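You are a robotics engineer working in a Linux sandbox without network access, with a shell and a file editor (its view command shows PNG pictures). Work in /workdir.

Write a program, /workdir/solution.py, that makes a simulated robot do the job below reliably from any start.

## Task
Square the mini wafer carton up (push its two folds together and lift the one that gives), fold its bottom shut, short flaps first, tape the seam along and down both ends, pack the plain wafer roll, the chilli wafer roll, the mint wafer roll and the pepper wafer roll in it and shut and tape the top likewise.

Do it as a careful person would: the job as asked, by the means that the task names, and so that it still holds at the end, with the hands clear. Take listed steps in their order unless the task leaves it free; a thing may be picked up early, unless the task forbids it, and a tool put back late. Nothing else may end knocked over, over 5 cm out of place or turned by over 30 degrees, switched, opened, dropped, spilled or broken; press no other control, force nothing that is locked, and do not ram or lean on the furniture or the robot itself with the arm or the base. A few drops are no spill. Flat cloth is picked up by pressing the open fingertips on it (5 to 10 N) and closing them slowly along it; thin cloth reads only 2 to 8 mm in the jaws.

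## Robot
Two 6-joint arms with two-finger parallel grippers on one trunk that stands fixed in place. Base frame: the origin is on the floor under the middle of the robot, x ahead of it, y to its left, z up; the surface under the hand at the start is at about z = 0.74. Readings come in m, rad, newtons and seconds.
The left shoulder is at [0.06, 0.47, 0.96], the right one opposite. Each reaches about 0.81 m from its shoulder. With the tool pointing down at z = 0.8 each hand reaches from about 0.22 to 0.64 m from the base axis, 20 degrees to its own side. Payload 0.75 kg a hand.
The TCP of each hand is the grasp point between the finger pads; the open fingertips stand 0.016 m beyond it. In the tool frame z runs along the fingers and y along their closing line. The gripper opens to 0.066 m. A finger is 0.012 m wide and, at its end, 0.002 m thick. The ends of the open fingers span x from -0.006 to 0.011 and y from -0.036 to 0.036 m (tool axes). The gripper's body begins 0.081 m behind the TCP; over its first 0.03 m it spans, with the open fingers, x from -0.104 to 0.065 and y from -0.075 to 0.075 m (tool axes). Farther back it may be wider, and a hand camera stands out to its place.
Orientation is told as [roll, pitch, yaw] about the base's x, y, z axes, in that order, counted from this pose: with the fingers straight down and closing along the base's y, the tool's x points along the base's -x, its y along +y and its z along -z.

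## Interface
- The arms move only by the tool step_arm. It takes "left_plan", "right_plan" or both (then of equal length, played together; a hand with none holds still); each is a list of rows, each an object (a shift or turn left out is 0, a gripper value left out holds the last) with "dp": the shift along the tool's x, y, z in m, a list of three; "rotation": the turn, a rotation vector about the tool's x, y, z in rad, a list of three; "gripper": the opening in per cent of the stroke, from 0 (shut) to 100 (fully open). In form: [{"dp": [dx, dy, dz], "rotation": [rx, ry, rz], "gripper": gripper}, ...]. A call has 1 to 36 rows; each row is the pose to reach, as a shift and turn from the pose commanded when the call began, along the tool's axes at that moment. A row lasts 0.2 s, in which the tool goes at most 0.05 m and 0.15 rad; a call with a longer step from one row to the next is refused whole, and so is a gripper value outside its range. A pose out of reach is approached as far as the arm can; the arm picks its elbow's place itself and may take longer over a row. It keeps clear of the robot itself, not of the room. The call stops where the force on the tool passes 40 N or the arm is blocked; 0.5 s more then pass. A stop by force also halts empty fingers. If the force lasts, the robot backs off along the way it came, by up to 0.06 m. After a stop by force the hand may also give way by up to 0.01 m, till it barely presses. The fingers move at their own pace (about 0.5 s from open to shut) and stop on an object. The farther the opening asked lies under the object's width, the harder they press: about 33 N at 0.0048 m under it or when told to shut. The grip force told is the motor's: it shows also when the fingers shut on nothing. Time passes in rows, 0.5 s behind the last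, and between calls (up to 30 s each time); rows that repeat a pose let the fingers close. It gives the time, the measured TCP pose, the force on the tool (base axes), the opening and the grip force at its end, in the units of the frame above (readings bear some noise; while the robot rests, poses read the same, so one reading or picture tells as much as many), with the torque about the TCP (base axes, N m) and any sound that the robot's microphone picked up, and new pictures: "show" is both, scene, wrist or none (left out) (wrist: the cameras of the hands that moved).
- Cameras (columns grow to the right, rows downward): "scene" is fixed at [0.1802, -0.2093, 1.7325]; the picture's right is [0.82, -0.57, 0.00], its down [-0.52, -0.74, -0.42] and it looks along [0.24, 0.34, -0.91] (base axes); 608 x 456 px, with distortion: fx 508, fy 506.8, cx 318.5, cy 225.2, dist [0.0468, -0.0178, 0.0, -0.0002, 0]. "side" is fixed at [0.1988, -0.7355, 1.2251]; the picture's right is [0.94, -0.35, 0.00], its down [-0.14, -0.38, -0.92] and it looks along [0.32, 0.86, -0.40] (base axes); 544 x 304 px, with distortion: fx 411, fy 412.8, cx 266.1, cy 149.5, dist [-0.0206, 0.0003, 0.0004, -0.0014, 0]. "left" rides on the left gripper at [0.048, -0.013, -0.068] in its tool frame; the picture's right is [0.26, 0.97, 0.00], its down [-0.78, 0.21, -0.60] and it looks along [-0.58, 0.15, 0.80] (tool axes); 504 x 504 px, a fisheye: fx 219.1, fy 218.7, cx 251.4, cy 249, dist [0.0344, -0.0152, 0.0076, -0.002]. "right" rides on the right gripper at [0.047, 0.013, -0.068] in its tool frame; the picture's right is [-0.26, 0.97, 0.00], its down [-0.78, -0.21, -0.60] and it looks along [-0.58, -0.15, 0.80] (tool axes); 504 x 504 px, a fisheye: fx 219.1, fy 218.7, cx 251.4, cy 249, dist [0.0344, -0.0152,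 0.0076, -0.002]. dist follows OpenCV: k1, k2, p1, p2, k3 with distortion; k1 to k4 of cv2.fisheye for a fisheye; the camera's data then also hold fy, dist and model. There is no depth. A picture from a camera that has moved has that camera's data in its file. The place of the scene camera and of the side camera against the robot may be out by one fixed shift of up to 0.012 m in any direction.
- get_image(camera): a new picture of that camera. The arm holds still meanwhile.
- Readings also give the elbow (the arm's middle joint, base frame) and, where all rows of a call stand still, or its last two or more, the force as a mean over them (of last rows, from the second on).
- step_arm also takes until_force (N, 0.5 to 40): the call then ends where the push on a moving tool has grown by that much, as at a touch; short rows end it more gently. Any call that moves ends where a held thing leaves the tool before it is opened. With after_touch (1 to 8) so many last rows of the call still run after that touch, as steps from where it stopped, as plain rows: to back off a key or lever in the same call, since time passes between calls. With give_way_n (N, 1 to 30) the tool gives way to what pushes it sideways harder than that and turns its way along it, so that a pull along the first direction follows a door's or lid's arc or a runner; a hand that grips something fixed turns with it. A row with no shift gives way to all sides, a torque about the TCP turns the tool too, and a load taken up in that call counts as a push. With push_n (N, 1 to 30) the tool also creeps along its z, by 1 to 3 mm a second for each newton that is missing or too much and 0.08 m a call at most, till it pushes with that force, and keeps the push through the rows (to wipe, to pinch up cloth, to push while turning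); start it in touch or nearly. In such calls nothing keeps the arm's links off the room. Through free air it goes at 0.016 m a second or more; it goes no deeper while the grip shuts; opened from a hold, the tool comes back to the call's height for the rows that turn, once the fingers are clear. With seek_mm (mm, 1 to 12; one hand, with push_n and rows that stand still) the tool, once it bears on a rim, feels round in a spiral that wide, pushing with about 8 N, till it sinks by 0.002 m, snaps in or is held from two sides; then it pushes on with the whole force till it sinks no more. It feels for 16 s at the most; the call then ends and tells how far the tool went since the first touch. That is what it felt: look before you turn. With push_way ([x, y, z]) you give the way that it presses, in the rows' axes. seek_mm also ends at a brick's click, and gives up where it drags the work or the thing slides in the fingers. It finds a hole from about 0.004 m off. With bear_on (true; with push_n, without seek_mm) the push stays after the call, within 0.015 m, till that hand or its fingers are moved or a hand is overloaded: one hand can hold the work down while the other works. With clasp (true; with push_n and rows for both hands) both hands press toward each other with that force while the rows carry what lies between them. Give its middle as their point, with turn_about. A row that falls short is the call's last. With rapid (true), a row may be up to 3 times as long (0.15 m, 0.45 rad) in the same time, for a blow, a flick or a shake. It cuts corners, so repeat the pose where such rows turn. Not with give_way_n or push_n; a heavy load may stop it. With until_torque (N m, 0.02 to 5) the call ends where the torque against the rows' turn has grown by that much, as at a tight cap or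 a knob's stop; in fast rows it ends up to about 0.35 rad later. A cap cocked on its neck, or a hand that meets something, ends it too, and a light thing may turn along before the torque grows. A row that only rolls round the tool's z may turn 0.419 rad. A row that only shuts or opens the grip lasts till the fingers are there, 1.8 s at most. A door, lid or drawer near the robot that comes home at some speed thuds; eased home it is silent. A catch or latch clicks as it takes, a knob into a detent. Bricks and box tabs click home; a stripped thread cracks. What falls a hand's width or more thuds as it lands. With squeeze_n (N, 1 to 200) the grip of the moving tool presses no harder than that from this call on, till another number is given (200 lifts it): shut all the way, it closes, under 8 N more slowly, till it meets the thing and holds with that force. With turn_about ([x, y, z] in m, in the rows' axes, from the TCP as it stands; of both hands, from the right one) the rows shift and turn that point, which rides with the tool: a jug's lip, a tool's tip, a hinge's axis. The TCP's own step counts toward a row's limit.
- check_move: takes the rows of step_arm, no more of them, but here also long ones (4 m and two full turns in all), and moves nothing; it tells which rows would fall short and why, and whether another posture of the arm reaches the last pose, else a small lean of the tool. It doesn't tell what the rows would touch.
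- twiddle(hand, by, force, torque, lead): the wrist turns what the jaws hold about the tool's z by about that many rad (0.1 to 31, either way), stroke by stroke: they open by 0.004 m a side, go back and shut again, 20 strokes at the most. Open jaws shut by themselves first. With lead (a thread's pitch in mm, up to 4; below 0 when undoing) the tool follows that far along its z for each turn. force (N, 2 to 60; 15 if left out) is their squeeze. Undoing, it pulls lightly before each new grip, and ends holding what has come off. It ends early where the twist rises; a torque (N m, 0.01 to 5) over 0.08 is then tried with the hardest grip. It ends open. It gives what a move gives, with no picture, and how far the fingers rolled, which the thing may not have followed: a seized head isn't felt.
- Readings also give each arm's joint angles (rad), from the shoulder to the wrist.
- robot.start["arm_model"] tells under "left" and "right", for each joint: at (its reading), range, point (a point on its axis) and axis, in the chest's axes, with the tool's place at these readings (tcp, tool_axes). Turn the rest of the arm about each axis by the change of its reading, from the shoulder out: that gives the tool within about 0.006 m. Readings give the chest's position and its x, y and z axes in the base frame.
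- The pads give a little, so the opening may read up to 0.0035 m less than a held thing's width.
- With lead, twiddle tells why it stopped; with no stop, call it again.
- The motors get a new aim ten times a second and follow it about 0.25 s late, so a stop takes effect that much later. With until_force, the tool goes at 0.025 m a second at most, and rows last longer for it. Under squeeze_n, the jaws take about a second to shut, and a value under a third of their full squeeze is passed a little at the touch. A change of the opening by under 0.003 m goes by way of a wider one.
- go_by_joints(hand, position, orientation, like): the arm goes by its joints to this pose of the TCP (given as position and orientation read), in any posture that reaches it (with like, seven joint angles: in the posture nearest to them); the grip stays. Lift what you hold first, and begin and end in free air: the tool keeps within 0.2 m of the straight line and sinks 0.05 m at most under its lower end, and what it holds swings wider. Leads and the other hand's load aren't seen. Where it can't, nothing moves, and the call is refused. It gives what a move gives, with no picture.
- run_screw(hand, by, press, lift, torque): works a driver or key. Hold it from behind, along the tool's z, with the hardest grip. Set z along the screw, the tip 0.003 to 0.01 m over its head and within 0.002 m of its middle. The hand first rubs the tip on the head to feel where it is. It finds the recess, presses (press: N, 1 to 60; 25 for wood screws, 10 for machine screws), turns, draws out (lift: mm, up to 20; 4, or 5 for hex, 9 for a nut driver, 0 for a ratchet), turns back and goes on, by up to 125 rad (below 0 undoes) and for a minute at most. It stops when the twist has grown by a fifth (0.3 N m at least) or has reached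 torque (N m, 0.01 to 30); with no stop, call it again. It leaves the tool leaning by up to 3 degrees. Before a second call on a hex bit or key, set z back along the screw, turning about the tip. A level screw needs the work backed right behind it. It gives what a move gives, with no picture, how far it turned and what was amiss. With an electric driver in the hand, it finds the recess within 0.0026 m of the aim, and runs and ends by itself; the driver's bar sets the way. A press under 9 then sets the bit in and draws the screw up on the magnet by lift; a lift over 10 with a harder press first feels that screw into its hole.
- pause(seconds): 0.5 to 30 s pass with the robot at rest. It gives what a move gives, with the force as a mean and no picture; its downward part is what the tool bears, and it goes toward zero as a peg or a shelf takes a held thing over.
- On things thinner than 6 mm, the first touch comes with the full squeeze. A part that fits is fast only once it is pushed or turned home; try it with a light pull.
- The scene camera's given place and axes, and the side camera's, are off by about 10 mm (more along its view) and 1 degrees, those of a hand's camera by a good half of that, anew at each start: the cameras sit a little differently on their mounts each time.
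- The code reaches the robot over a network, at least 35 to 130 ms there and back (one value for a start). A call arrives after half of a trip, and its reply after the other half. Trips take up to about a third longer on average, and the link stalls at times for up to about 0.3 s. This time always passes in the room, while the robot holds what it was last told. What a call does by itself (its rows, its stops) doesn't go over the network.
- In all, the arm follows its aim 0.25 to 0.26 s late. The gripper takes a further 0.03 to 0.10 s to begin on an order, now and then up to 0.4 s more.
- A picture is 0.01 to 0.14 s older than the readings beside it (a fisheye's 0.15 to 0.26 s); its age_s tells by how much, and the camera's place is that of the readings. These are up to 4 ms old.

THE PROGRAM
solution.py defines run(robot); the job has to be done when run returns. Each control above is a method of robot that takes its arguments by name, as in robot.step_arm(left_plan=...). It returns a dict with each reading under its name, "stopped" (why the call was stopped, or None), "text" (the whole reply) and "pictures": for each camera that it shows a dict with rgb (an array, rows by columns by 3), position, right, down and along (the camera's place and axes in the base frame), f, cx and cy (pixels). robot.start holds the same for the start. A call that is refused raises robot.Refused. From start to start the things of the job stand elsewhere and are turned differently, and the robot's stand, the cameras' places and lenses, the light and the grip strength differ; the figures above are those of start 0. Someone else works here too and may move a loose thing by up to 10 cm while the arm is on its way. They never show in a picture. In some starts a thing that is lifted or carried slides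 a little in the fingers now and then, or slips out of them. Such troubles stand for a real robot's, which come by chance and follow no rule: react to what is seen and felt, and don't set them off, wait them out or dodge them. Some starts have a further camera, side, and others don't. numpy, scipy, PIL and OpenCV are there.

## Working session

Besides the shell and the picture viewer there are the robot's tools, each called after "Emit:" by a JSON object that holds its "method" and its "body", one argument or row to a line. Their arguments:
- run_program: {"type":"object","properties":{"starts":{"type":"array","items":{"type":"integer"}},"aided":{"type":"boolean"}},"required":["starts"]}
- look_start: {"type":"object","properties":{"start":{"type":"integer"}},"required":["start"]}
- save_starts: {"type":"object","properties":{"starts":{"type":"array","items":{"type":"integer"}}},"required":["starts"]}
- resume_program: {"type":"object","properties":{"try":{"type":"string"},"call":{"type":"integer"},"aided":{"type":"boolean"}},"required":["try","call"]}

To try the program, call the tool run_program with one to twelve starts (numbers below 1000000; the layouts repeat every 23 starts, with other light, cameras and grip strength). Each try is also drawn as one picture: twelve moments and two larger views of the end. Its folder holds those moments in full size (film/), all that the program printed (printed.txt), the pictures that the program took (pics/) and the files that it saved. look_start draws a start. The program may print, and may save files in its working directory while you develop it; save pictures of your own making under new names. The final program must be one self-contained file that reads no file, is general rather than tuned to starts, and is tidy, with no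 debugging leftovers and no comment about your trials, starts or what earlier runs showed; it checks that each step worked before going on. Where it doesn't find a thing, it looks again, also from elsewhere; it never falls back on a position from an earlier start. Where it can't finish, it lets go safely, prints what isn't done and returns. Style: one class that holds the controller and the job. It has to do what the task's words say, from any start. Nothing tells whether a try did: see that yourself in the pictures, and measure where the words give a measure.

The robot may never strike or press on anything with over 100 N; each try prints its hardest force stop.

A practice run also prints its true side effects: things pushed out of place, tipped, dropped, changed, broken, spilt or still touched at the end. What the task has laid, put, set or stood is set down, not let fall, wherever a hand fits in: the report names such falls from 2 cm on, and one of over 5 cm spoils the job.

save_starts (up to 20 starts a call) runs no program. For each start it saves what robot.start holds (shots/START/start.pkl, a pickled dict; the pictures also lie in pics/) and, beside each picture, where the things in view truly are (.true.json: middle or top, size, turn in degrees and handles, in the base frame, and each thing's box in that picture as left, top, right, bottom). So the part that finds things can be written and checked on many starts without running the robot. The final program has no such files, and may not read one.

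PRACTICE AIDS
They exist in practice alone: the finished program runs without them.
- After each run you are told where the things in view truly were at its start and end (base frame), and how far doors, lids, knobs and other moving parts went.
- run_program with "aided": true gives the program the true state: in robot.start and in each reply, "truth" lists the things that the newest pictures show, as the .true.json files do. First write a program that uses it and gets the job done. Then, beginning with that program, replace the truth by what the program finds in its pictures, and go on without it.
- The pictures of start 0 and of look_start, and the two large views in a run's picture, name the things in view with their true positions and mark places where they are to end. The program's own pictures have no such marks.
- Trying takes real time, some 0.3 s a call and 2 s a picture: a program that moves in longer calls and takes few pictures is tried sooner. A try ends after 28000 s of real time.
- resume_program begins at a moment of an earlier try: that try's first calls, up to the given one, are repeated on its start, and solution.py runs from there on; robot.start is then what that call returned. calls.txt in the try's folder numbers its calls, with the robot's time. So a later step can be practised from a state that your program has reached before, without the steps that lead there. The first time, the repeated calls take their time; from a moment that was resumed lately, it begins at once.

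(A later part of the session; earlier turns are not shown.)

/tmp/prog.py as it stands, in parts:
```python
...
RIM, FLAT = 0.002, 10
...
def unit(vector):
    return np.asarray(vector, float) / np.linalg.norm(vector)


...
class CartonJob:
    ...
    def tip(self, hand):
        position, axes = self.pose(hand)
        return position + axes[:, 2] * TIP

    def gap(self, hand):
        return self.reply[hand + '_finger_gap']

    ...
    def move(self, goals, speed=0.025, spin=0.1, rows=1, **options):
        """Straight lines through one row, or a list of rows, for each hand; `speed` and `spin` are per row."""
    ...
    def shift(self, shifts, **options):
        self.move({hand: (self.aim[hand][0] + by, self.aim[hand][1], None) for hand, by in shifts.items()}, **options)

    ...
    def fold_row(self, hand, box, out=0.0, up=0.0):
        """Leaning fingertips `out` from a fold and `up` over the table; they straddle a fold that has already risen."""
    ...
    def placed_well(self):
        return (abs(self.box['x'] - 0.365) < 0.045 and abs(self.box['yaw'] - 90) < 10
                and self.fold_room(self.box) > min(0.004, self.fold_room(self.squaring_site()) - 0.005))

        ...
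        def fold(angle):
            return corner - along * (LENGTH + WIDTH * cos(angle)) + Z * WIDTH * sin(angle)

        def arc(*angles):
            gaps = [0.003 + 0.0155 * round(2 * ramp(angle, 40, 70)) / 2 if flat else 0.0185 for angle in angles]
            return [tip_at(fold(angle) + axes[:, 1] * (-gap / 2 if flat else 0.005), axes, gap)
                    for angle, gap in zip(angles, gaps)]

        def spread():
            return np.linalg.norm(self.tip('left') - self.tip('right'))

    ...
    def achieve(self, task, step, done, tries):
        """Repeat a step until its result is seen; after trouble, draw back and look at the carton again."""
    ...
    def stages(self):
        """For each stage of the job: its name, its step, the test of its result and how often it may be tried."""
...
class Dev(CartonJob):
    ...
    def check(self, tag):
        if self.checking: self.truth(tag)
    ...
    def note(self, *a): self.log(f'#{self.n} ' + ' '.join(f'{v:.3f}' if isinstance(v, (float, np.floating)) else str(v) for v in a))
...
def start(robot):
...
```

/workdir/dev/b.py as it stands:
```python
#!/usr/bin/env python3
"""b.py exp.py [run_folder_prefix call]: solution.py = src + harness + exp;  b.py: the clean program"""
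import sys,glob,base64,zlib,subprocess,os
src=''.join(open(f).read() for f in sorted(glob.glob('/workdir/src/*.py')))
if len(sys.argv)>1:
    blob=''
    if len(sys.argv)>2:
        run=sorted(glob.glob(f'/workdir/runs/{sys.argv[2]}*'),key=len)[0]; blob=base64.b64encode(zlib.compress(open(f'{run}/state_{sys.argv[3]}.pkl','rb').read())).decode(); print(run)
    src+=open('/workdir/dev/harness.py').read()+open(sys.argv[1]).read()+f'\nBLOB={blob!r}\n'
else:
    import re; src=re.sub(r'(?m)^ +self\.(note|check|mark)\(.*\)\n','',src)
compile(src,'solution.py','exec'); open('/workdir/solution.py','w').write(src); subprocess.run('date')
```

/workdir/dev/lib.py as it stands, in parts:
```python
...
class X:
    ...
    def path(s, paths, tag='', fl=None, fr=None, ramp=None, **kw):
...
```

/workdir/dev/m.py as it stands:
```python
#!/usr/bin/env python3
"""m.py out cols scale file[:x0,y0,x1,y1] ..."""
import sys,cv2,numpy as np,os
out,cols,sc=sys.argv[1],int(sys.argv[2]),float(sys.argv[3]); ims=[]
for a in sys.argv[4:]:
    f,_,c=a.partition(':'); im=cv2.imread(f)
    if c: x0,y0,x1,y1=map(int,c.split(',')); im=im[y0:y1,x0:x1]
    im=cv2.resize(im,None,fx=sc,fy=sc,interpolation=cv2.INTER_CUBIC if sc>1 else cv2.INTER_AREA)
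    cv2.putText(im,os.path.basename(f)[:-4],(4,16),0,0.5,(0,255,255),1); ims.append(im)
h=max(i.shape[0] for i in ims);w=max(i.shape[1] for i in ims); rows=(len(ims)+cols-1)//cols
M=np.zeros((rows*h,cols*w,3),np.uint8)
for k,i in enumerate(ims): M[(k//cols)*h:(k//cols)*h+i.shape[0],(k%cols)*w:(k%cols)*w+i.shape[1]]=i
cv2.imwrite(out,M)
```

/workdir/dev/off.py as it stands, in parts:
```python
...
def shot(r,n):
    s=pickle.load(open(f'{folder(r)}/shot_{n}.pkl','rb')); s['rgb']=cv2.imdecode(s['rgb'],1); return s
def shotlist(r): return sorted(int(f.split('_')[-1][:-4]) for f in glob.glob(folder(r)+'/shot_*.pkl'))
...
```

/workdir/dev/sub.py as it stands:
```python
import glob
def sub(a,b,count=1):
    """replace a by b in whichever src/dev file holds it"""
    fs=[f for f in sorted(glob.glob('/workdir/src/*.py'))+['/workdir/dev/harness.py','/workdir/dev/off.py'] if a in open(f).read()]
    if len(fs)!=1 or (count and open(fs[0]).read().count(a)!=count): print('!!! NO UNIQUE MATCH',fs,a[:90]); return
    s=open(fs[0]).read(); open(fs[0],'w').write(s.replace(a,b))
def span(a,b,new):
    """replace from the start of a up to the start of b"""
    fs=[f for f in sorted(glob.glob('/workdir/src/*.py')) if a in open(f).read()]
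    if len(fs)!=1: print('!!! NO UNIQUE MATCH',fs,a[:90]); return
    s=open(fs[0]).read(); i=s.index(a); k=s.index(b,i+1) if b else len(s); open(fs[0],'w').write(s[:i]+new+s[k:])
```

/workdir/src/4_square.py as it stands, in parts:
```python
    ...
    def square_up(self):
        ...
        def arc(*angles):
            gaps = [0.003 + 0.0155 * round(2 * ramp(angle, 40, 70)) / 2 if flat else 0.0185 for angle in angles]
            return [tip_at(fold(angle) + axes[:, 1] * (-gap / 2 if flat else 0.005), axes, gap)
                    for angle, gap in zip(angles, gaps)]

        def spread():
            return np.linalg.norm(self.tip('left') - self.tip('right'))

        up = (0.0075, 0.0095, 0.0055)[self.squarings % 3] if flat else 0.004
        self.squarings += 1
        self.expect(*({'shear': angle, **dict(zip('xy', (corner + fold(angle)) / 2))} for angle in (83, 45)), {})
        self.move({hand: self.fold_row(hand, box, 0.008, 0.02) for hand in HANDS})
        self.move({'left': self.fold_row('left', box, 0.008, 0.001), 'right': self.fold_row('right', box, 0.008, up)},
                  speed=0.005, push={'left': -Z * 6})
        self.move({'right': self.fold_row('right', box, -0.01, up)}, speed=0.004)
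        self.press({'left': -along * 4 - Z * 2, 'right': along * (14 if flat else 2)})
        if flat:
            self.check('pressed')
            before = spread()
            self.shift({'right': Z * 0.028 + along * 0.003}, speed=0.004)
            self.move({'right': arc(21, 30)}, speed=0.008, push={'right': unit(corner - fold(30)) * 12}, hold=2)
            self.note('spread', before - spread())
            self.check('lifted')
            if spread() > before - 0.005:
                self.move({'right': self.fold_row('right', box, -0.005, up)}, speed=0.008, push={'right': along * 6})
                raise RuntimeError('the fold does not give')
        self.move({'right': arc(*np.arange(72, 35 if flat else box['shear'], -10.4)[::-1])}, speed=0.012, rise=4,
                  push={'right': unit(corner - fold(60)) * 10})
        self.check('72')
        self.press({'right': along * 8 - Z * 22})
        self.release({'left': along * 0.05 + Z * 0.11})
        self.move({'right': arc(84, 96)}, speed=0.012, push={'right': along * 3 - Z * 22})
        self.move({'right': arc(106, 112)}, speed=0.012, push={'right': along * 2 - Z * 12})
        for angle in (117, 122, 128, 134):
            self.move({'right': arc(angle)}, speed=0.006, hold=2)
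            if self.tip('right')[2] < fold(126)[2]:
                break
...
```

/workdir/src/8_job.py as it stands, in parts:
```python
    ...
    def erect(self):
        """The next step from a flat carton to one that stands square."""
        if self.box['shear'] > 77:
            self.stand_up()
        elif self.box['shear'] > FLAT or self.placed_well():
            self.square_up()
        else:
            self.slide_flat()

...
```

```bash
cd /workdir; awk -F'[# ]' '$2>=160 && $2<=262' runs/115_start165/moves.txt | cut -c1-150 | grep -v retreat; awk -F'[# ]' '$2>=160 && $2<=262' runs/115_start165/notes.txt | cut -c1-150
```

```text
#160 turn_box |l 280,-22,863 e=-5,0,-4 F=-5,6,0 g=0/25 |r 489,-174,866 e=7,-9,-1 F=-1,-5,-0 g=0/25 
#161 turn_box |l 254,-1,985 e=-1,-0,1 F=1,-1,-2 g=0/25 |r 513,-187,984 e=2,0,-0 F=-5,-2,-1 g=0/24 
#162 travel |l 387,67,1065 e=-1,1,2 F=-0,-1,-2 g=66/0 |r 390,-253,1056 e=-0,-1,-1 F=3,0,1 g=66/0 
#165 travel |r 438,-445,929 e=0,1,0 F=1,1,2 g=66/0 
#167 travel |r 389,-405,870 e=1,-1,-0 F=4,-0,-2 g=66/0 
#169 grasp_gun |r 389,-404,809 e=0,-0,-1 F=1,-0,2 g=66/0 
#170 grasp_gun |r 388,-404,750 e=-0,-0,-0 F=1,-0,2 g=66/0 
#171 grasp_gun |r 388,-404,749 e=-1,0,-1 F=-1,-0,3 g=24/16 
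#172 take_gun |r 417,-405,849 e=0,0,0 F=1,-1,1 g=0/1  STOP stopped in row 11 (right hand): the held thing left the tool; the comm
#176 let_go |r 417,-405,848 e=-1,0,-1 F=0,-0,-2 g=0/0 
#179 travel |l 299,419,1039 e=-2,-1,5 F=3,-2,1 g=66/0 
#181 travel |r 299,-418,1035 e=-1,2,1 F=3,-0,1 g=66/0 
#183 travel |l 387,66,1063 e=0,-0,-1 F=-2,2,-1 g=66/0 |r 390,-253,1059 e=0,0,1 F=-3,-2,-0 g=66/0 
#186 travel |r 437,-445,929 e=-0,1,-0 F=0,0,2 g=66/0 
#188 travel |r 432,-466,928 e=-2,-0,-1 F=4,-0,-1 g=66/0 
#190 travel |r 386,-421,870 e=-1,-0,-0 F=4,-0,-1 g=66/0 
#192 grasp_gun |r 386,-420,810 e=-0,0,0 F=1,-0,2 g=66/0 
#193 grasp_gun |r 385,-420,751 e=-1,1,1 F=1,-0,1 g=66/0 
#194 grasp_gun |r 383,-421,748 e=-3,0,-2 F=-1,-0,2 g=23/16 
#195 take_gun |r 458,-426,904 e=1,-1,1 F=-5,-0,-4 g=22/17 
#196 take_gun |r 458,-426,904 e=1,-1,1 F=-3,-0,-4 g=22/32 
#197 take_gun |r 459,-426,989 e=0,0,0 F=1,0,-2 g=0/24  STOP stopped in row 6 (right hand): the held thing left the tool; the comma
#201 let_go |r 459,-426,990 e=0,-0,1 F=1,-0,-1 g=0/25 
#204 travel |l 299,420,1038 e=-1,-0,4 F=2,-1,1 g=66/0 
#206 travel |r 300,-419,1038 e=-1,1,4 F=4,-0,2 g=66/0 
#208 travel |l 386,66,1063 e=-1,1,-1 F=-2,4,-2 g=66/0 |r 391,-256,1059 e=0,-2,1 F=-2,-1,-2 g=66/0 
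#211 travel |r 433,-465,929 e=-1,-0,0 F=-0,-0,2 g=66/0 
#213 travel |r 511,-478,1007 e=0,-0,-0 F=-4,2,-1 g=66/0 
#215 travel |r 351,-478,1007 e=-0,-0,-0 F=4,-0,1 g=66/0 
#217 travel |r 430,-348,1008 e=-1,0,0 F=-3,-1,-1 g=66/0 
#219 travel |r 431,-577,1009 e=0,1,1 F=-2,1,-0 g=66/0 
#221 travel |r 602,-477,1009 e=1,1,1 F=-7,2,-2 g=66/0 
#223 travel |r 280,-479,1008 e=-1,-1,0 F=2,-0,2 g=66/0 
#225 travel |r 432,-218,1008 e=1,0,1 F=-4,-3,-1 g=66/0 
#227 travel |l 252,-3,981 e=-1,1,-3 F=0,0,1 g=0/22 |r 513,-188,984 e=1,-1,-0 F=-6,-2,-2 g=0/25 
#230 turn_box |l 276,-24,862 e=-7,1,-5 F=-7,8,-0 g=0/22 |r 488,-172,866 e=6,-7,-1 F=11,-1,-0 g=0/25 
#231 turn_box |l 261,101,865 e=-3,0,-2 F=-2,-2,-1 g=0/22 |r 485,-26,867 e=9,-6,-0 F=1,-4,0 g=0/25 
#232 turn_box |l 232,119,984 e=-1,-0,-0 F=-1,-0,-2 g=0/23 |r 507,-40,980 e=0,-0,-4 F=6,3,0 g=0/25 
#233 travel |l 374,200,1064 e=-0,-1,-0 F=-2,2,-1 g=66/0 |r 378,-119,1056 e=0,-1,-2 F=4,2,1 g=66/0 
#236 travel |r 434,-465,929 e=-1,-1,0 F=1,0,1 g=66/0 
#238 travel |r 511,-478,1008 e=-0,-0,0 F=-5,2,-3 g=66/0 
#240 travel |r 352,-477,1007 e=0,0,-0 F=4,-0,1 g=66/0 
#242 travel |r 431,-348,1008 e=0,-1,1 F=-3,-1,-0 g=66/0 
#244 travel |r 431,-578,1009 e=-0,0,1 F=-4,2,-2 g=66/0 
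#246 travel |r 601,-476,1006 e=-0,2,-1 F=-7,0,-2 g=66/0 
#248 travel |r 281,-477,1007 e=0,1,-1 F=3,-0,1 g=66/0 
#250 travel |r 432,-219,1008 e=1,-1,1 F=-4,-2,-1 g=66/0 
#256 travel |l 299,421,1035 e=-1,1,1 F=2,-1,1 g=66/0 
#257 travel |r 300,-419,1033 e=-0,1,-1 F=4,1,1 g=66/0 
#258 travel |l 372,197,1063 e=0,-0,-1 F=-2,2,-2 g=66/0 |r 374,-120,1059 e=-0,1,1 F=-2,-3,-1 g=66/0 
#261 travel |r 432,-464,927 e=-2,1,-2 F=0,0,1 g=66/0 
#164 box 382,-95 yaw 145 roll 90 sh 89 fl 51,52,87,87 fit 0.95,0.50 || wall 89 bot 52/52/88/88 top 1/0/0/-0 c=384,-96,854 yaw -35 tilt 90
#166 fit_gun 0.990 0.349 -0.411 10.137 0
#168 gun 0.002 1.000
#185 box 383,-96 yaw 145 roll 90 sh 89 fl 51,51,87,87 fit 0.95 || wall 89 bot 52/52/88/88 top 1/0/0/-0 c=384,-96,854 yaw -35 tilt 90
#187 fit_gun 0.992 0.346 -0.423 1.830 0
#189 fit_gun 0.989 0.346 -0.422 1.816 0
#191 gun 0.001 1.000
#210 box 383,-95 yaw 145 roll 90 sh 89 fl 51,51,87,87 fit 0.97 || wall 89 bot 52/52/88/88 top 1/0/0/-0 c=384,-96,854 yaw -35 tilt 90
#229 approach 0.003 0.983
#235 box 367,37 yaw 152 roll 90 sh 90 fl 51,52,87,87 fit 1.00,0.68 || wall 90 bot 52/52/87/87 top 1/0/0/-0 c=368,36,854 yaw -28 tilt 90
#260 box 367,38 yaw 152 roll 90 sh 90 fl 50,51,87,87 fit 0.99 || wall 90 bot 52/52/87/87 top 1/0/0/-0 c=368,36,854 yaw -28 tilt 90
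```

```bash
cd /workdir; awk -F'[# ]' '$2>=260 && $2<=330' runs/115_start165/moves.txt | cut -c1-150 | grep -v retreat; awk -F'[# ]' '$2>=260 && $2<=330' runs/115_start165/notes.txt | cut -c1-150; grep -c . runs/115_start165/notes.txt
```

```text
#261 travel |r 432,-464,927 e=-2,1,-2 F=0,0,1 g=66/0 
#263 travel |r 511,-478,1008 e=0,-0,-0 F=-5,1,-2 g=66/0 
#265 travel |r 348,-478,1006 e=-3,-0,-2 F=3,1,0 g=66/0 
#267 travel |r 430,-349,1008 e=-1,-1,1 F=-4,-1,0 g=66/0 
#269 travel |r 432,-578,1008 e=1,-1,-0 F=-1,1,0 g=66/0 
#271 travel |r 601,-476,1007 e=0,1,-1 F=-8,1,-3 g=66/0 
#273 travel |r 280,-478,1005 e=-1,-0,-3 F=3,-0,0 g=66/0 
#275 travel |r 433,-217,1009 e=2,1,1 F=-4,-1,-2 g=66/0 
#277 travel |r 435,-464,928 e=0,-0,-1 F=4,0,0 g=66/0 
#279 travel |r 511,-478,1008 e=0,-0,1 F=-5,1,-1 g=66/0 
#281 travel |r 351,-477,1007 e=0,1,-1 F=4,-1,1 g=66/0 
#297 travel |r 191,-358,875 e=1,-0,-0 F=4,-0,-1 g=66/0 
#299 grasp_gun |r 191,-358,842 e=1,0,26 F=1,0,2 g=66/0 
#300 grasp_gun |r 192,-358,841 e=1,0,86 F=0,1,3 g=66/0 
#301 grasp_gun |r 190,-358,840 e=-0,0,85 F=-0,-0,1 g=0/0 
#302 let_go |r 191,-358,840 e=0,0,85 F=-1,-1,0 g=66/0 
#307 travel |l 298,420,1035 e=-2,0,1 F=2,-0,1 g=66/0 
#308 travel |r 299,-420,1120 e=-0,0,86 F=-3,-1,-2 g=66/0 
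#309 travel |l 371,199,1063 e=0,0,-1 F=-3,1,-0 g=66/0 |r 375,-120,1142 e=1,-0,84 F=-4,-2,-1 g=66/0 
#312 travel |r 284,-479,1012 e=-2,-0,83 F=3,0,-1 g=66/0 
#314 travel |r 362,-495,1092 e=-1,-2,85 F=-3,0,-3 g=66/0 
#317 travel |r 192,-360,961 e=-0,-1,86 F=3,0,1 g=66/0 
#319 grasp_gun |r 187,-361,902 e=-5,-1,87 F=-1,-0,3 g=66/0 
#320 grasp_gun |r 192,-359,842 e=-0,1,87 F=-0,-0,2 g=66/0 
#321 grasp_gun |r 191,-359,840 e=-1,0,85 F=0,-0,1 g=0/26 
#322 let_go |r 190,-359,840 e=-2,0,84 F=0,-0,0 g=66/0 
#327 travel |l 299,421,1034 e=-1,1,0 F=2,-0,1 g=66/0 
#328 travel |r 299,-419,1120 e=-1,1,86 F=-2,-1,-2 g=66/0 
#329 travel |l 371,199,1064 e=-0,-0,1 F=-3,2,-2 g=66/0 |r 373,-119,1141 e=-1,1,83 F=-2,-2,-2 g=66/0 
#260 box 367,38 yaw 152 roll 90 sh 90 fl 50,51,87,87 fit 0.99 || wall 90 bot 52/52/87/87 top 1/0/0/-0 c=368,36,854 yaw -28 tilt 90
#282 fit_gun 0.969 0.218 -0.395 -52.976 0
#283 not allowed 0.195 -0.365 0.769
#284 not allowed 0.195 -0.365 0.769
#285 not allowed 0.195 -0.365 0.769
#286 not allowed 0.195 -0.365 0.769
#287 not allowed 0.195 -0.365 0.769
#288 not allowed 0.195 -0.365 0.769
#289 not allowed 0.195 -0.365 0.769
#290 not allowed 0.195 -0.365 0.769
#291 not allowed 0.195 -0.365 0.769
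#292 not allowed 0.195 -0.365 0.769
#293 not allowed 0.195 -0.365 0.769
#294 not allowed 0.195 -0.365 0.769
#295 not allowed 0.195 -0.365 0.769
#296 not allowed 0.195 -0.365 0.769
#298 gun 0.003 0.980
#311 box 367,38 yaw 152 roll 90 sh 90 fl 51,50,87,87 fit 0.99 || wall 90 bot 52/52/87/87 top 1/0/0/? c=368,36,854 yaw -28 tilt 90
#315 fit_gun 0.931 0.220 -0.396 -52.645 0
#318 gun 0.002 0.987
88
```

View /workdir/runs/115_start165/film/11_952s.png

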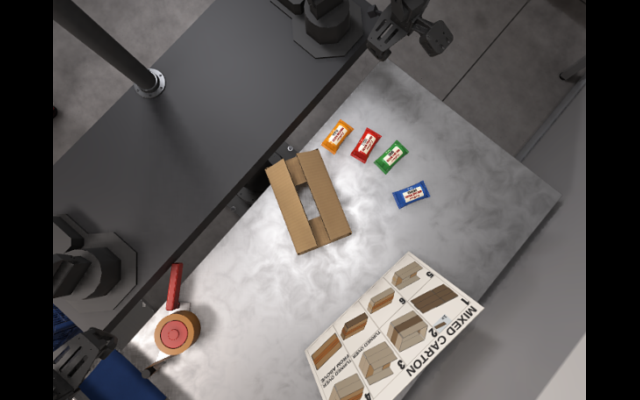

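```bash
cd /workdir; sed -n '299,302p' runs/115_start165/calls.txt | cut -c1-400; cat > /tmp/v.py <<'E'
exec(open('/workdir/dev/off.py').read())
r='115_start167'
for n in [n for n in shotlist(r) if n>167][:24]:
    s=shot(r,n); t=s['T'].get('red tape gun')
    if t: print(n,s['hand'],t)
E
python /tmp/v.py | cut -c1-250; awk -F'[# ]' '$2>=150 && $2<=200' runs/115_start167/moves.txt | cut -c1-130 | grep -v retreat; python dev/m.py /tmp/a.png 2 1.3 runs/115_start167/film/11_929s.png runs/115_start164/film/11_1672s.png
```

```text
299 543.1 s step_arm
300 543.9 s step_arm
301 549.0 s step_arm
302 550.8 s step_arm
191 left {'name': 'red tape gun', 'centre': [0.644, -0.094, 0.767], 'size': [0.307, 0.125, 0.058], 'yaw': -83.0, 'tilt': 176, 'foot_top_z': [0.727, 0.808], 'handles': [[0.649, 0.001, 0.761]]}
192 right {'name': 'red tape gun', 'centre': [0.644, -0.094, 0.767], 'size': [0.307, 0.125, 0.058], 'yaw': -83.0, 'tilt': 176, 'foot_top_z': [0.727, 0.808], 'handles': [[0.649, 0.001, 0.761]]}
206 right {'name': 'red tape gun', 'centre': [0.644, -0.094, 0.767], 'size': [0.307, 0.125, 0.058], 'yaw': -83.0, 'tilt': 176, 'foot_top_z': [0.727, 0.808], 'handles': [[0.649, 0.001, 0.761]]}
225 right {'name': 'red tape gun', 'centre': [0.644, -0.094, 0.767], 'size': [0.307, 0.125, 0.058], 'yaw': -83.0, 'tilt': 176, 'foot_top_z': [0.727, 0.808], 'handles': [[0.649, 0.001, 0.761]]}
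#150 hold_edge |l 335,-54,946 e=-0,1,-2 F=2,-6,-0 g=32/0 
#151 hold_edge |l 333,24,975 e=-2,-0,-4 F=1,-4,0 g=0/26 
#152 hold_edge |l 418,-44,915 e=-1,2,-2 F=-5,4,0 g=0/26 
#153 hold_edge |l 418,-45,898 e=-1,1,-3 F=2,-2,22 g=0/26 
#154 tape_along |r 283,12,1094 e=-4,2,-8 F=-1,-3,-4 g=22/33 heard: rip, rip, rip
#155 tape_last_end |r 143,106,992 e=-3,-0,-1 F=1,-4,-3 g=22/33 
#156 tape_last_end |r 158,96,988 e=1,-2,-3 F=-5,10,-5 g=22/33 heard: rip
#158 roll_down |r 156,96,956 e=1,-2,-3 F=-3,1,-3 g=22/33 heard: rip, rip
#160 cut_tape |r 153,111,1018 e=-1,1,-4 F=-0,1,-6 g=22/33 
#161 cut_tape |r 153,111,1043 e=-1,1,-2 F=-0,1,-6 g=22/33 heard: snap
#162 cut_tape |r 207,70,1154 e=-0,1,-2 F=0,2,-6 g=22/33 
#163 tape_seam |l 416,6,980 e=-2,1,-1 F=4,-4,-0 g=0/26 
#164 travel |l 299,421,1033 e=-1,1,-1 F=3,-1,1 g=66/0 
#165 tape_seam |r 532,-174,1158 e=1,-1,-0 F=-5,-1,-7 g=22/32 
#166 travel |r 527,-365,997 e=0,0,0 F=0,-0,-0 g=0/25 heard: thud STOP stopped in row 17 (right hand): the held thing left the tool
#170 let_go |r 529,-362,1002 e=1,3,5 F=1,-0,-2 g=0/25 
#173 travel |l 301,420,1037 e=1,0,3 F=2,-1,1 g=66/0 
#175 travel |r 300,-416,1041 e=-1,4,6 F=2,1,1 g=66/0 
#177 travel |l 401,67,1057 e=-1,1,0 F=-4,2,-2 g=66/0 |r 387,-249,1062 e=1,-0,1 F=-3,-1,-1 g=66/0 
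#180 travel |r 484,-444,934 e=1,-2,1 F=-4,1,-1 g=66/0 
#182 travel |r 560,-456,1011 e=1,-1,-1 F=-7,0,-2 g=66/0 
#184 travel |r 399,-457,1010 e=-0,-1,-2 F=2,0,0 g=66/0 
#186 travel |r 480,-323,1012 e=1,2,1 F=-4,-1,-2 g=66/0 
#188 travel |r 481,-557,1010 e=2,-1,-2 F=-2,1,-0 g=66/0 
#190 travel |l 255,2,983 e=-1,0,-1 F=1,-0,2 g=0/23 |r 513,-187,984 e=2,0,1 F=-6,-3,-2 g=0/26 
#193 turn_box |l 280,-18,863 e=-5,2,-4 F=-6,8,1 g=0/23 |r 487,-171,867 e=6,-6,-0 F=10,-2,-1 g=0/26 
#194 turn_box |l 263,102,865 e=-2,1,-2 F=-1,-2,-1 g=0/23 |r 483,-29,866 e=8,-8,-1 F=0,-4,0 g=0/25 
#195 turn_box |l 232,119,984 e=-1,0,-0 F=0,0,-2 g=0/23 |r 508,-41,979 e=0,-1,-5 F=7,4,1 g=0/26 
#196 travel |l 388,198,1059 e=-0,-0,2 F=-3,1,-2 g=66/0 |r 372,-118,1058 e=-0,-0,-4 F=4,2,1 g=66/0 
#199 travel |r 483,-441,931 e=-0,1,-2 F=-2,0,1 g=66/0 
```

View /tmp/a.png

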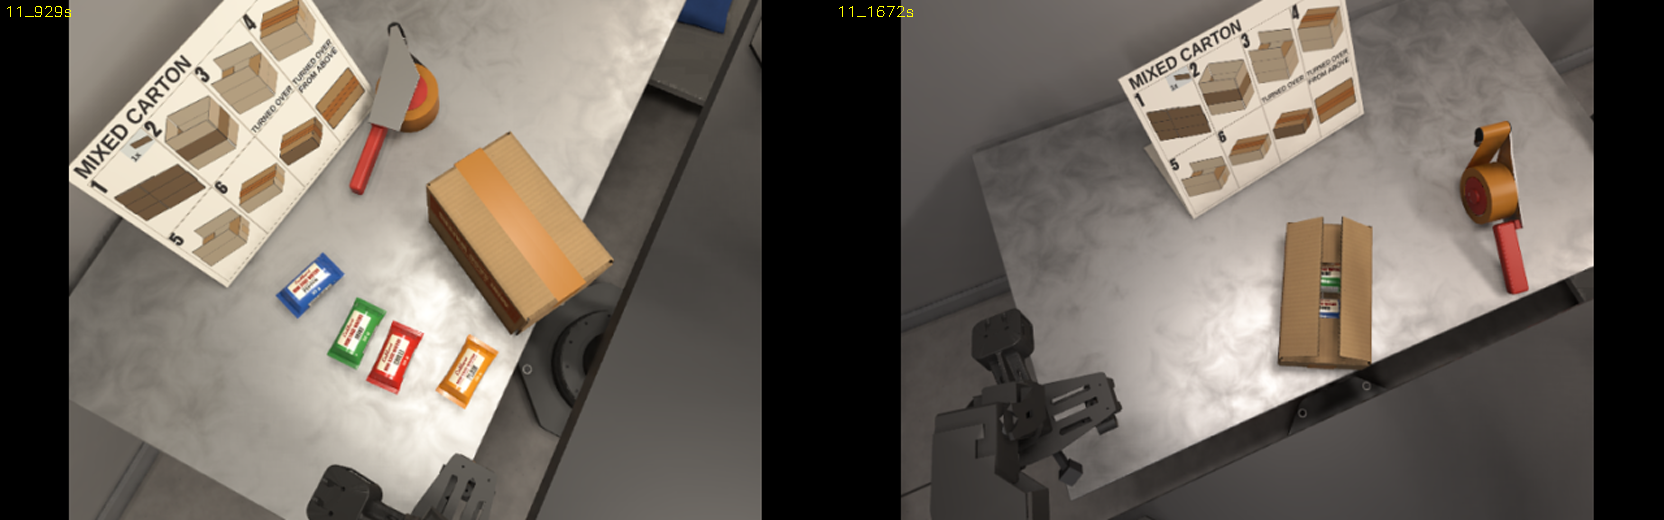

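```bash
cd /workdir; cat > /tmp/e.py <<'E'
import sys; sys.path.insert(0,'/workdir/dev')
from sub import *
sub("up = (0.0075, 0.0095, 0.0055)[self.squarings % 3] if flat else 0.004","up = (0.005, 0.0035, 0.007)[self.squarings % 3] if flat else 0.004")
span("            self.check('pressed')\n","        self.move({'right': arc(*np.arange(72,",'''            self.check('pressed')
            before = spread()
            self.note('pressed', up, self.gap('right'), self.reply['right_finger_force'], *(self.tip('right') * 1000))
            if self.reply['right_finger_force'] < 2:
                self.shift({'right': Z * 0.028 + along * 0.003}, speed=0.004)
                self.move({'right': arc(21, 30)}, speed=0.008, push={'right': unit(corner - fold(30)) * 12}, hold=2)
            self.note('spread', before - spread())
            self.check('lifted')
            if spread() > before - 0.005:
                self.move({'right': self.fold_row('right', box, -0.005, up)}, speed=0.008, push={'right': along * 6})
                raise RuntimeError('the fold does not give')
''')
sub("elif self.box['shear'] > FLAT or self.placed_well():","elif self.box['shear'] > 30 or self.placed_well():")
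E
python /tmp/e.py; cat > dev/sq.py <<'E'
def run(robot):
    j=start(robot); j.checking=False
    st=j.stages(); j.stages=lambda: st[:1]+[('square',j.erect,lambda: j.box['shear']>77,8)]
    Dev.state = lambda self: {k: v for k, v in self.__dict__.items() if k not in ('robot', 'reply', 'verbose', 'checking', 'stages')}
    j.retreat0=j.retreat
    del j.retreat0
    for s in j.stages(): j.achieve(*s)
E
python dev/b.py dev/sq.py; for d in runs/11[245]_start*; do echo -n "$(basename $d) "; grep slide_flat $d/moves.txt | sed -n 2p | sed 's/.*|r //' | cut -d' ' -f1 | tr '\n' ' '; echo; done | awk '{n=split($2,a,","); print a[3],$1}' | sort -n | tr '\n' ';'
```

```text
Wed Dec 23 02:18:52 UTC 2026
750 112_start74;750 115_start162;751 112_start115;751 112_start70;751 112_start71;751 112_start80;751 114_start116;751 114_start119;751 114_start120;751 114_start138;751 115_start161;751 115_start163;751 115_start165;751 115_start166;752 112_start62;752 114_start117;752 114_start118;752 114_start140;752 114_start94;752 115_start140;752 115_start164;752 115_start170;752 115_start184;753 112_start29;753 112_start72;753 114_start130;753 115_start167;753 115_start175;753 115_start180;754 112_start84;754 114_start121;755 112_start76;
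```

Emit:
{"method": "run_program", "body": {
  "starts": [74,162,161,71,76,84,121,29,6,10]
}}

```text
start 74: the program ran to its end; ended at 161 s after 69 calls; force stops 0; side effects: none; picture: runs/116_start74/film.png
truly, at the start (base frame, m): mini wafer carton middle [0.28, 0.056, 0.742], turned -79.0 degrees; plain wafer roll middle [0.25, 0.296, 0.765], turned -82.0 degrees; mini wafer carton inside top [0.246, 0.049, 0.816], turned -79.0 degrees; chilli wafer roll middle [0.336, 0.269, 0.765], turned -85.0 degrees; mint wafer roll middle [0.425, 0.275, 0.765], turned -80.0 degrees; pepper wafer roll middle [0.524, 0.305, 0.765], turned -82.0 degrees; mini wafer carton left wall middle [0.27, 0.102, 0.748], turned to 2.0 degrees (shut 90.0, open 0.0); mini wafer carton front top flap middle [0.356, 0.071, 0.742], turned to 0.0 degrees (shut 90.0, open 0.0); mini wafer carton left top flap middle [0.343, 0.117, 0.748], turned to 0.0 degrees (shut 90.0, open 0.0); mini wafer carton front bottom flap middle [0.204, 0.04, 0.742], turned to 0.0 degrees (shut 90.0, open 0.0); mini wafer carton left bottom flap middle [0.198, 0.088, 0.748], turned to 0.0 degrees (shut 90.0, open 0.0); mini wafer carton back wall middle [0.308, -0.087, 0.751], turned to 178.0 degrees (shut 90.0, open 0.0); mini wafer carton back top flap middle [0.385, -0.071, 0.751], turned to 0.0 degrees (shut 90.0, open 0.0); mini wafer carton back bottom flap middle [0.232, -0.102, 0.751], turned to 0.0 degrees (shut 90.0, open 0.0); mini wafer carton right wall middle [0.318, -0.133, 0.744], turned to 2.0 degrees (shut 90.0, open 0.0); mini wafer carton right top flap middle [0.39, -0.119, 0.744], turned to -0.0 degrees (shut 90.0, open 0.0)
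truly, at the end (base frame, m): mini wafer carton middle [0.358, 0.015, 0.742], turned -95.0 degrees; plain wafer roll middle [0.25, 0.296, 0.765], turned -82.0 degrees; mini wafer carton inside top [0.324, 0.018, 0.816], turned -95.0 degrees; chilli wafer roll middle [0.336, 0.269, 0.765], turned -85.0 degrees; mint wafer roll middle [0.425, 0.275, 0.765], turned -80.0 degrees; pepper wafer roll middle [0.524, 0.305, 0.765], turned -82.0 degrees; mini wafer carton back wall middle [0.357, 0.006, 0.89], turned to 93.8 degrees (shut 90.0, open 0.0); mini wafer carton back top flap middle [0.435, -0.002, 0.89], turned to 0.0 degrees (shut 90.0, open 0.0); mini wafer carton left wall middle [0.369, 0.132, 0.816], turned to 86.2 degrees (shut 90.0, open 0.0); mini wafer carton right wall middle [0.346, -0.111, 0.816], turned to 86.3 degrees (shut 90.0, open 0.0); mini wafer carton back bottom flap middle [0.28, 0.013, 0.89], turned to 0.0 degrees (shut 90.0, open 0.0); mini wafer carton right top flap middle [0.42, -0.118, 0.816], turned to -0.0 degrees (shut 90.0, open 0.0); mini wafer carton left bottom flap middle [0.296, 0.138, 0.816], turned to 0.0 degrees (shut 90.0, open 0.0); mini wafer carton left top flap middle [0.443, 0.125, 0.816], turned to 0.0 degrees (shut 90.0, open 0.0); mini wafer carton right bottom flap middle [0.273, -0.104, 0.816], turned to 0.0 degrees (shut 90.0, open 0.0); mini wafer carton front bottom flap middle [0.281, 0.022, 0.742], turned to 0.2 degrees (shut 90.0, open 0.0)
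truly, parts that move: mini wafer carton left wall turns from 90 (shut) to 0 (open) degrees: 2 at the start, 2 to 135 on the way, 86.2 at the end; mini wafer carton front top flap turns from 90 (shut) to 0 (open) degrees: 0 at the start, 0 to 0.2 on the way, 0.2 at the end; mini wafer carton left top flap turns from 90 (shut) to 0 (open) degrees: 0 at the start, 0 to 0 on the way, 0 at the end; mini wafer carton front bottom flap turns from 90 (shut) to 0 (open) degrees: 0 at the start, 0 to 0.2 on the way, 0.2 at the end; mini wafer carton left bottom flap turns from 90 (shut) to 0 (open) degrees: 0 at the start, 0 to 0 on the way, 0 at the end; mini wafer carton back wall turns from 90 (shut) to 0 (open) degrees: 178 at the start, 45 to 178 on the way, 93.8 at the end; mini wafer carton back top flap turns from 90 (shut) to 0 (open) degrees: 0 at the start, 0 to 0 on the way, 0 at the end; mini wafer carton back bottom flap turns from 90 (shut) to 0 (open) degrees: 0 at the start, 0 to 0 on the way, 0 at the end

start 162: the program ran to its end; ended at 159 s after 69 calls; force stops 0; side effects: none; picture: runs/116_start162/film.png
truly, at the start (base frame, m): mini wafer carton middle [0.432, 0.033, 0.742], turned -88.0 degrees; plain wafer roll middle [0.285, 0.288, 0.765], turned -98.0 degrees; mini wafer carton inside top [0.398, 0.031, 0.816], turned -88.0 degrees; chilli wafer roll middle [0.394, 0.282, 0.765], turned -91.0 degrees; mint wafer roll middle [0.472, 0.322, 0.765], turned -102.0 degrees; pepper wafer roll middle [0.559, 0.294, 0.765], turned -103.0 degrees; mini wafer carton front bottom flap middle [0.355, 0.03, 0.742], turned to 0.0 degrees (shut 90.0, open 0.0); mini wafer carton back bottom flap middle [0.36, -0.115, 0.751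], turned to 0.0 degrees (shut 90.0, open 0.0); mini wafer carton left bottom flap middle [0.357, 0.077, 0.748], turned to 0.0 degrees (shut 90.0, open 0.0); mini wafer carton back wall middle [0.438, -0.112, 0.751], turned to 178.0 degrees (shut 90.0, open 0.0); mini wafer carton left wall middle [0.431, 0.08, 0.748], turned to 2.0 degrees (shut 90.0, open 0.0); mini wafer carton right bottom flap middle [0.366, -0.163, 0.744], turned to -0.0 degrees (shut 90.0, open 0.0); mini wafer carton right wall middle [0.44, -0.16, 0.744], turned to 2.0 degrees (shut 90.0, open 0.0); mini wafer carton front top flap middle [0.51, 0.035, 0.742], turned to 0.0 degrees (shut 90.0, open 0.0); mini wafer carton back top flap middle [0.515, -0.109, 0.751], turned to 0.0 degrees (shut 90.0, open 0.0); mini wafer carton left top flap middle [0.504, 0.083, 0.748], turned to 0.0 degrees (shut 90.0, open 0.0)
truly, at the end (base frame, m): mini wafer carton middle [0.373, 0.03, 0.742], turned -90.0 degrees; plain wafer roll middle [0.285, 0.288, 0.765], turned -98.0 degrees; mini wafer carton inside top [0.338, 0.03, 0.816], turned -90.0 degrees; chilli wafer roll middle [0.394, 0.282, 0.765], turned -91.0 degrees; mint wafer roll middle [0.472, 0.322, 0.765], turned -102.0 degrees; pepper wafer roll middle [0.559, 0.294, 0.765], turned -103.0 degrees; mini wafer carton back wall middle [0.373, 0.021, 0.89], turned to 93.7 degrees (shut 90.0, open 0.0); mini wafer carton back top flap middle [0.45, 0.021, 0.89], turned to 0.0 degrees (shut 90.0, open 0.0); mini wafer carton right wall middle [0.372, -0.096, 0.816], turned to 86.3 degrees (shut 90.0, open 0.0); mini wafer carton left wall middle [0.373, 0.148, 0.816], turned to 86.3 degrees (shut 90.0, open 0.0); mini wafer carton right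 top flap middle [0.446, -0.097, 0.816], turned to -0.0 degrees (shut 90.0, open 0.0); mini wafer carton left top flap middle [0.447, 0.147, 0.816], turned to 0.0 degrees (shut 90.0, open 0.0); mini wafer carton back bottom flap middle [0.295, 0.022, 0.89], turned to 0.0 degrees (shut 90.0, open 0.0); mini wafer carton left bottom flap middle [0.3, 0.148, 0.816], turned to 0.0 degrees (shut 90.0, open 0.0); mini wafer carton right bottom flap middle [0.299, -0.096, 0.816], turned to 0.0 degrees (shut 90.0, open 0.0); red tape gun middle [0.434, -0.326, 0.769], turned 10.0 degrees
truly, parts that move: mini wafer carton front bottom flap turns from 90 (shut) to 0 (open) degrees: 0 at the start, 0 to 0.2 on the way, 0.2 at the end; mini wafer carton back bottom flap turns from 90 (shut) to 0 (open) degrees: 0 at the start, 0 to 0 on the way, 0 at the end; mini wafer carton left bottom flap turns from 90 (shut) to 0 (open) degrees: 0 at the start, 0 to 0 on the way, 0 at the end; mini wafer carton back wall turns from 90 (shut) to 0 (open) degrees: 178 at the start, 45 to 178 on the way, 93.7 at the end; mini wafer carton left wall turns from 90 (shut) to 0 (open) degrees: 2 at the start, 2 to 135 on the way, 86.3 at the end; mini wafer carton right bottom flap turns from 90 (shut) to 0 (open) degrees: -0 at the start, -0 to -0 on the way, 0 at the end; mini wafer carton right wall turns from 90 (shut) to 0 (open) degrees: 2 at the start, 2 to 135 on the way, 86.3 at the end; mini wafer carton front top flap turns from 90 (shut) to 0 (open) degrees: 0 at the start, 0 to 0.2 on the way, 0.2 at the end

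start 161: the program ran to its end; ended at 165 s after 69 calls; force stops 0; side effects: none; picture: runs/116_start161/film.png
truly, at the start (base frame, m): plain wafer roll middle [0.23, 0.271, 0.765], turned -89.0 degrees; mini wafer carton inside top [0.435, 0.072, 0.816], turned -104.0 degrees; chilli wafer roll middle [0.305, 0.28, 0.765], turned -93.0 degrees; mint wafer roll middle [0.423, 0.352, 0.765], turned -86.0 degrees; pepper wafer roll middle [0.518, 0.318, 0.765], turned -118.0 degrees; mini wafer carton back bottom flap middle [0.358, -0.058, 0.751], turned to 0.0 degrees (shut 90.0, open 0.0); mini wafer carton front bottom flap middle [0.393, 0.083, 0.742], turned to 0.0 degrees (shut 90.0, open 0.0); mini wafer carton right bottom flap middle [0.35, -0.105, 0.744], turned to -0.0 degrees (shut 90.0, open 0.0); mini wafer carton left bottom flap middle [0.409, 0.128, 0.748], turned to 0.0 degrees (shut 90.0, open 0.0); mini wafer carton back wall middle [0.433, -0.077, 0.751], turned to 178.0 degrees (shut 90.0, open 0.0); mini wafer carton right wall middle [0.421, -0.123, 0.744], turned to 2.0 degrees (shut 90.0, open 0.0); mini wafer carton left wall middle [0.48, 0.11, 0.748], turned to 2.0 degrees (shut 90.0, open 0.0); mini wafer carton back top flap middle [0.508, -0.096, 0.751], turned to 0.0 degrees (shut 90.0, open 0.0); mini wafer carton front top flap middle [0.544, 0.044, 0.742], turned to 0.0 degrees (shut 90.0, open 0.0); mini wafer carton right top flap middle [0.492, -0.141, 0.744], turned to -0.0 degrees (shut 90.0, open 0.0); mini wafer carton left top flap middle [0.552, 0.092, 0.748], turned to 0.0 degrees (shut 90.0, open 0.0)
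truly, at the end (base frame, m): mini wafer carton middle [0.367, 0.026, 0.742], turned -96.0 degrees; plain wafer roll middle [0.23, 0.271, 0.765], turned -89.0 degrees; mini wafer carton inside top [0.333, 0.03, 0.816], turned -96.0 degrees; chilli wafer roll middle [0.305, 0.28, 0.765], turned -93.0 degrees; mint wafer roll middle [0.423, 0.352, 0.765], turned -86.0 degrees; pepper wafer roll middle [0.518, 0.318, 0.765], turned -118.0 degrees; mini wafer carton left wall middle [0.379, 0.145, 0.816], turned to 87.9 degrees (shut 90.0, open 0.0); mini wafer carton back wall middle [0.367, 0.022, 0.89], turned to 92.1 degrees (shut 90.0, open 0.0); mini wafer carton back top flap middle [0.444, 0.014, 0.89], turned to 0.0 degrees (shut 90.0, open 0.0); mini wafer carton left bottom flap middle [0.305, 0.152, 0.816], turned to 0.0 degrees (shut 90.0, open 0.0); mini wafer carton back bottom flap middle [0.29, 0.029, 0.89], turned to 0.0 degrees (shut 90.0, open 0.0); mini wafer carton right wall middle [0.355, -0.097, 0.816], turned to 87.9 degrees (shut 90.0, open 0.0); mini wafer carton left top flap middle [0.452, 0.138, 0.816], turned to 0.0 degrees (shut 90.0, open 0.0); mini wafer carton right top flap middle [0.429, -0.104, 0.816], turned to -0.0 degrees (shut 90.0, open 0.0); mini wafer carton right bottom flap middle [0.282, -0.09, 0.816], turned to 0.0 degrees (shut 90.0, open 0.0); red tape gun middle [0.384, -0.326, 0.769], turned 10.0 degrees
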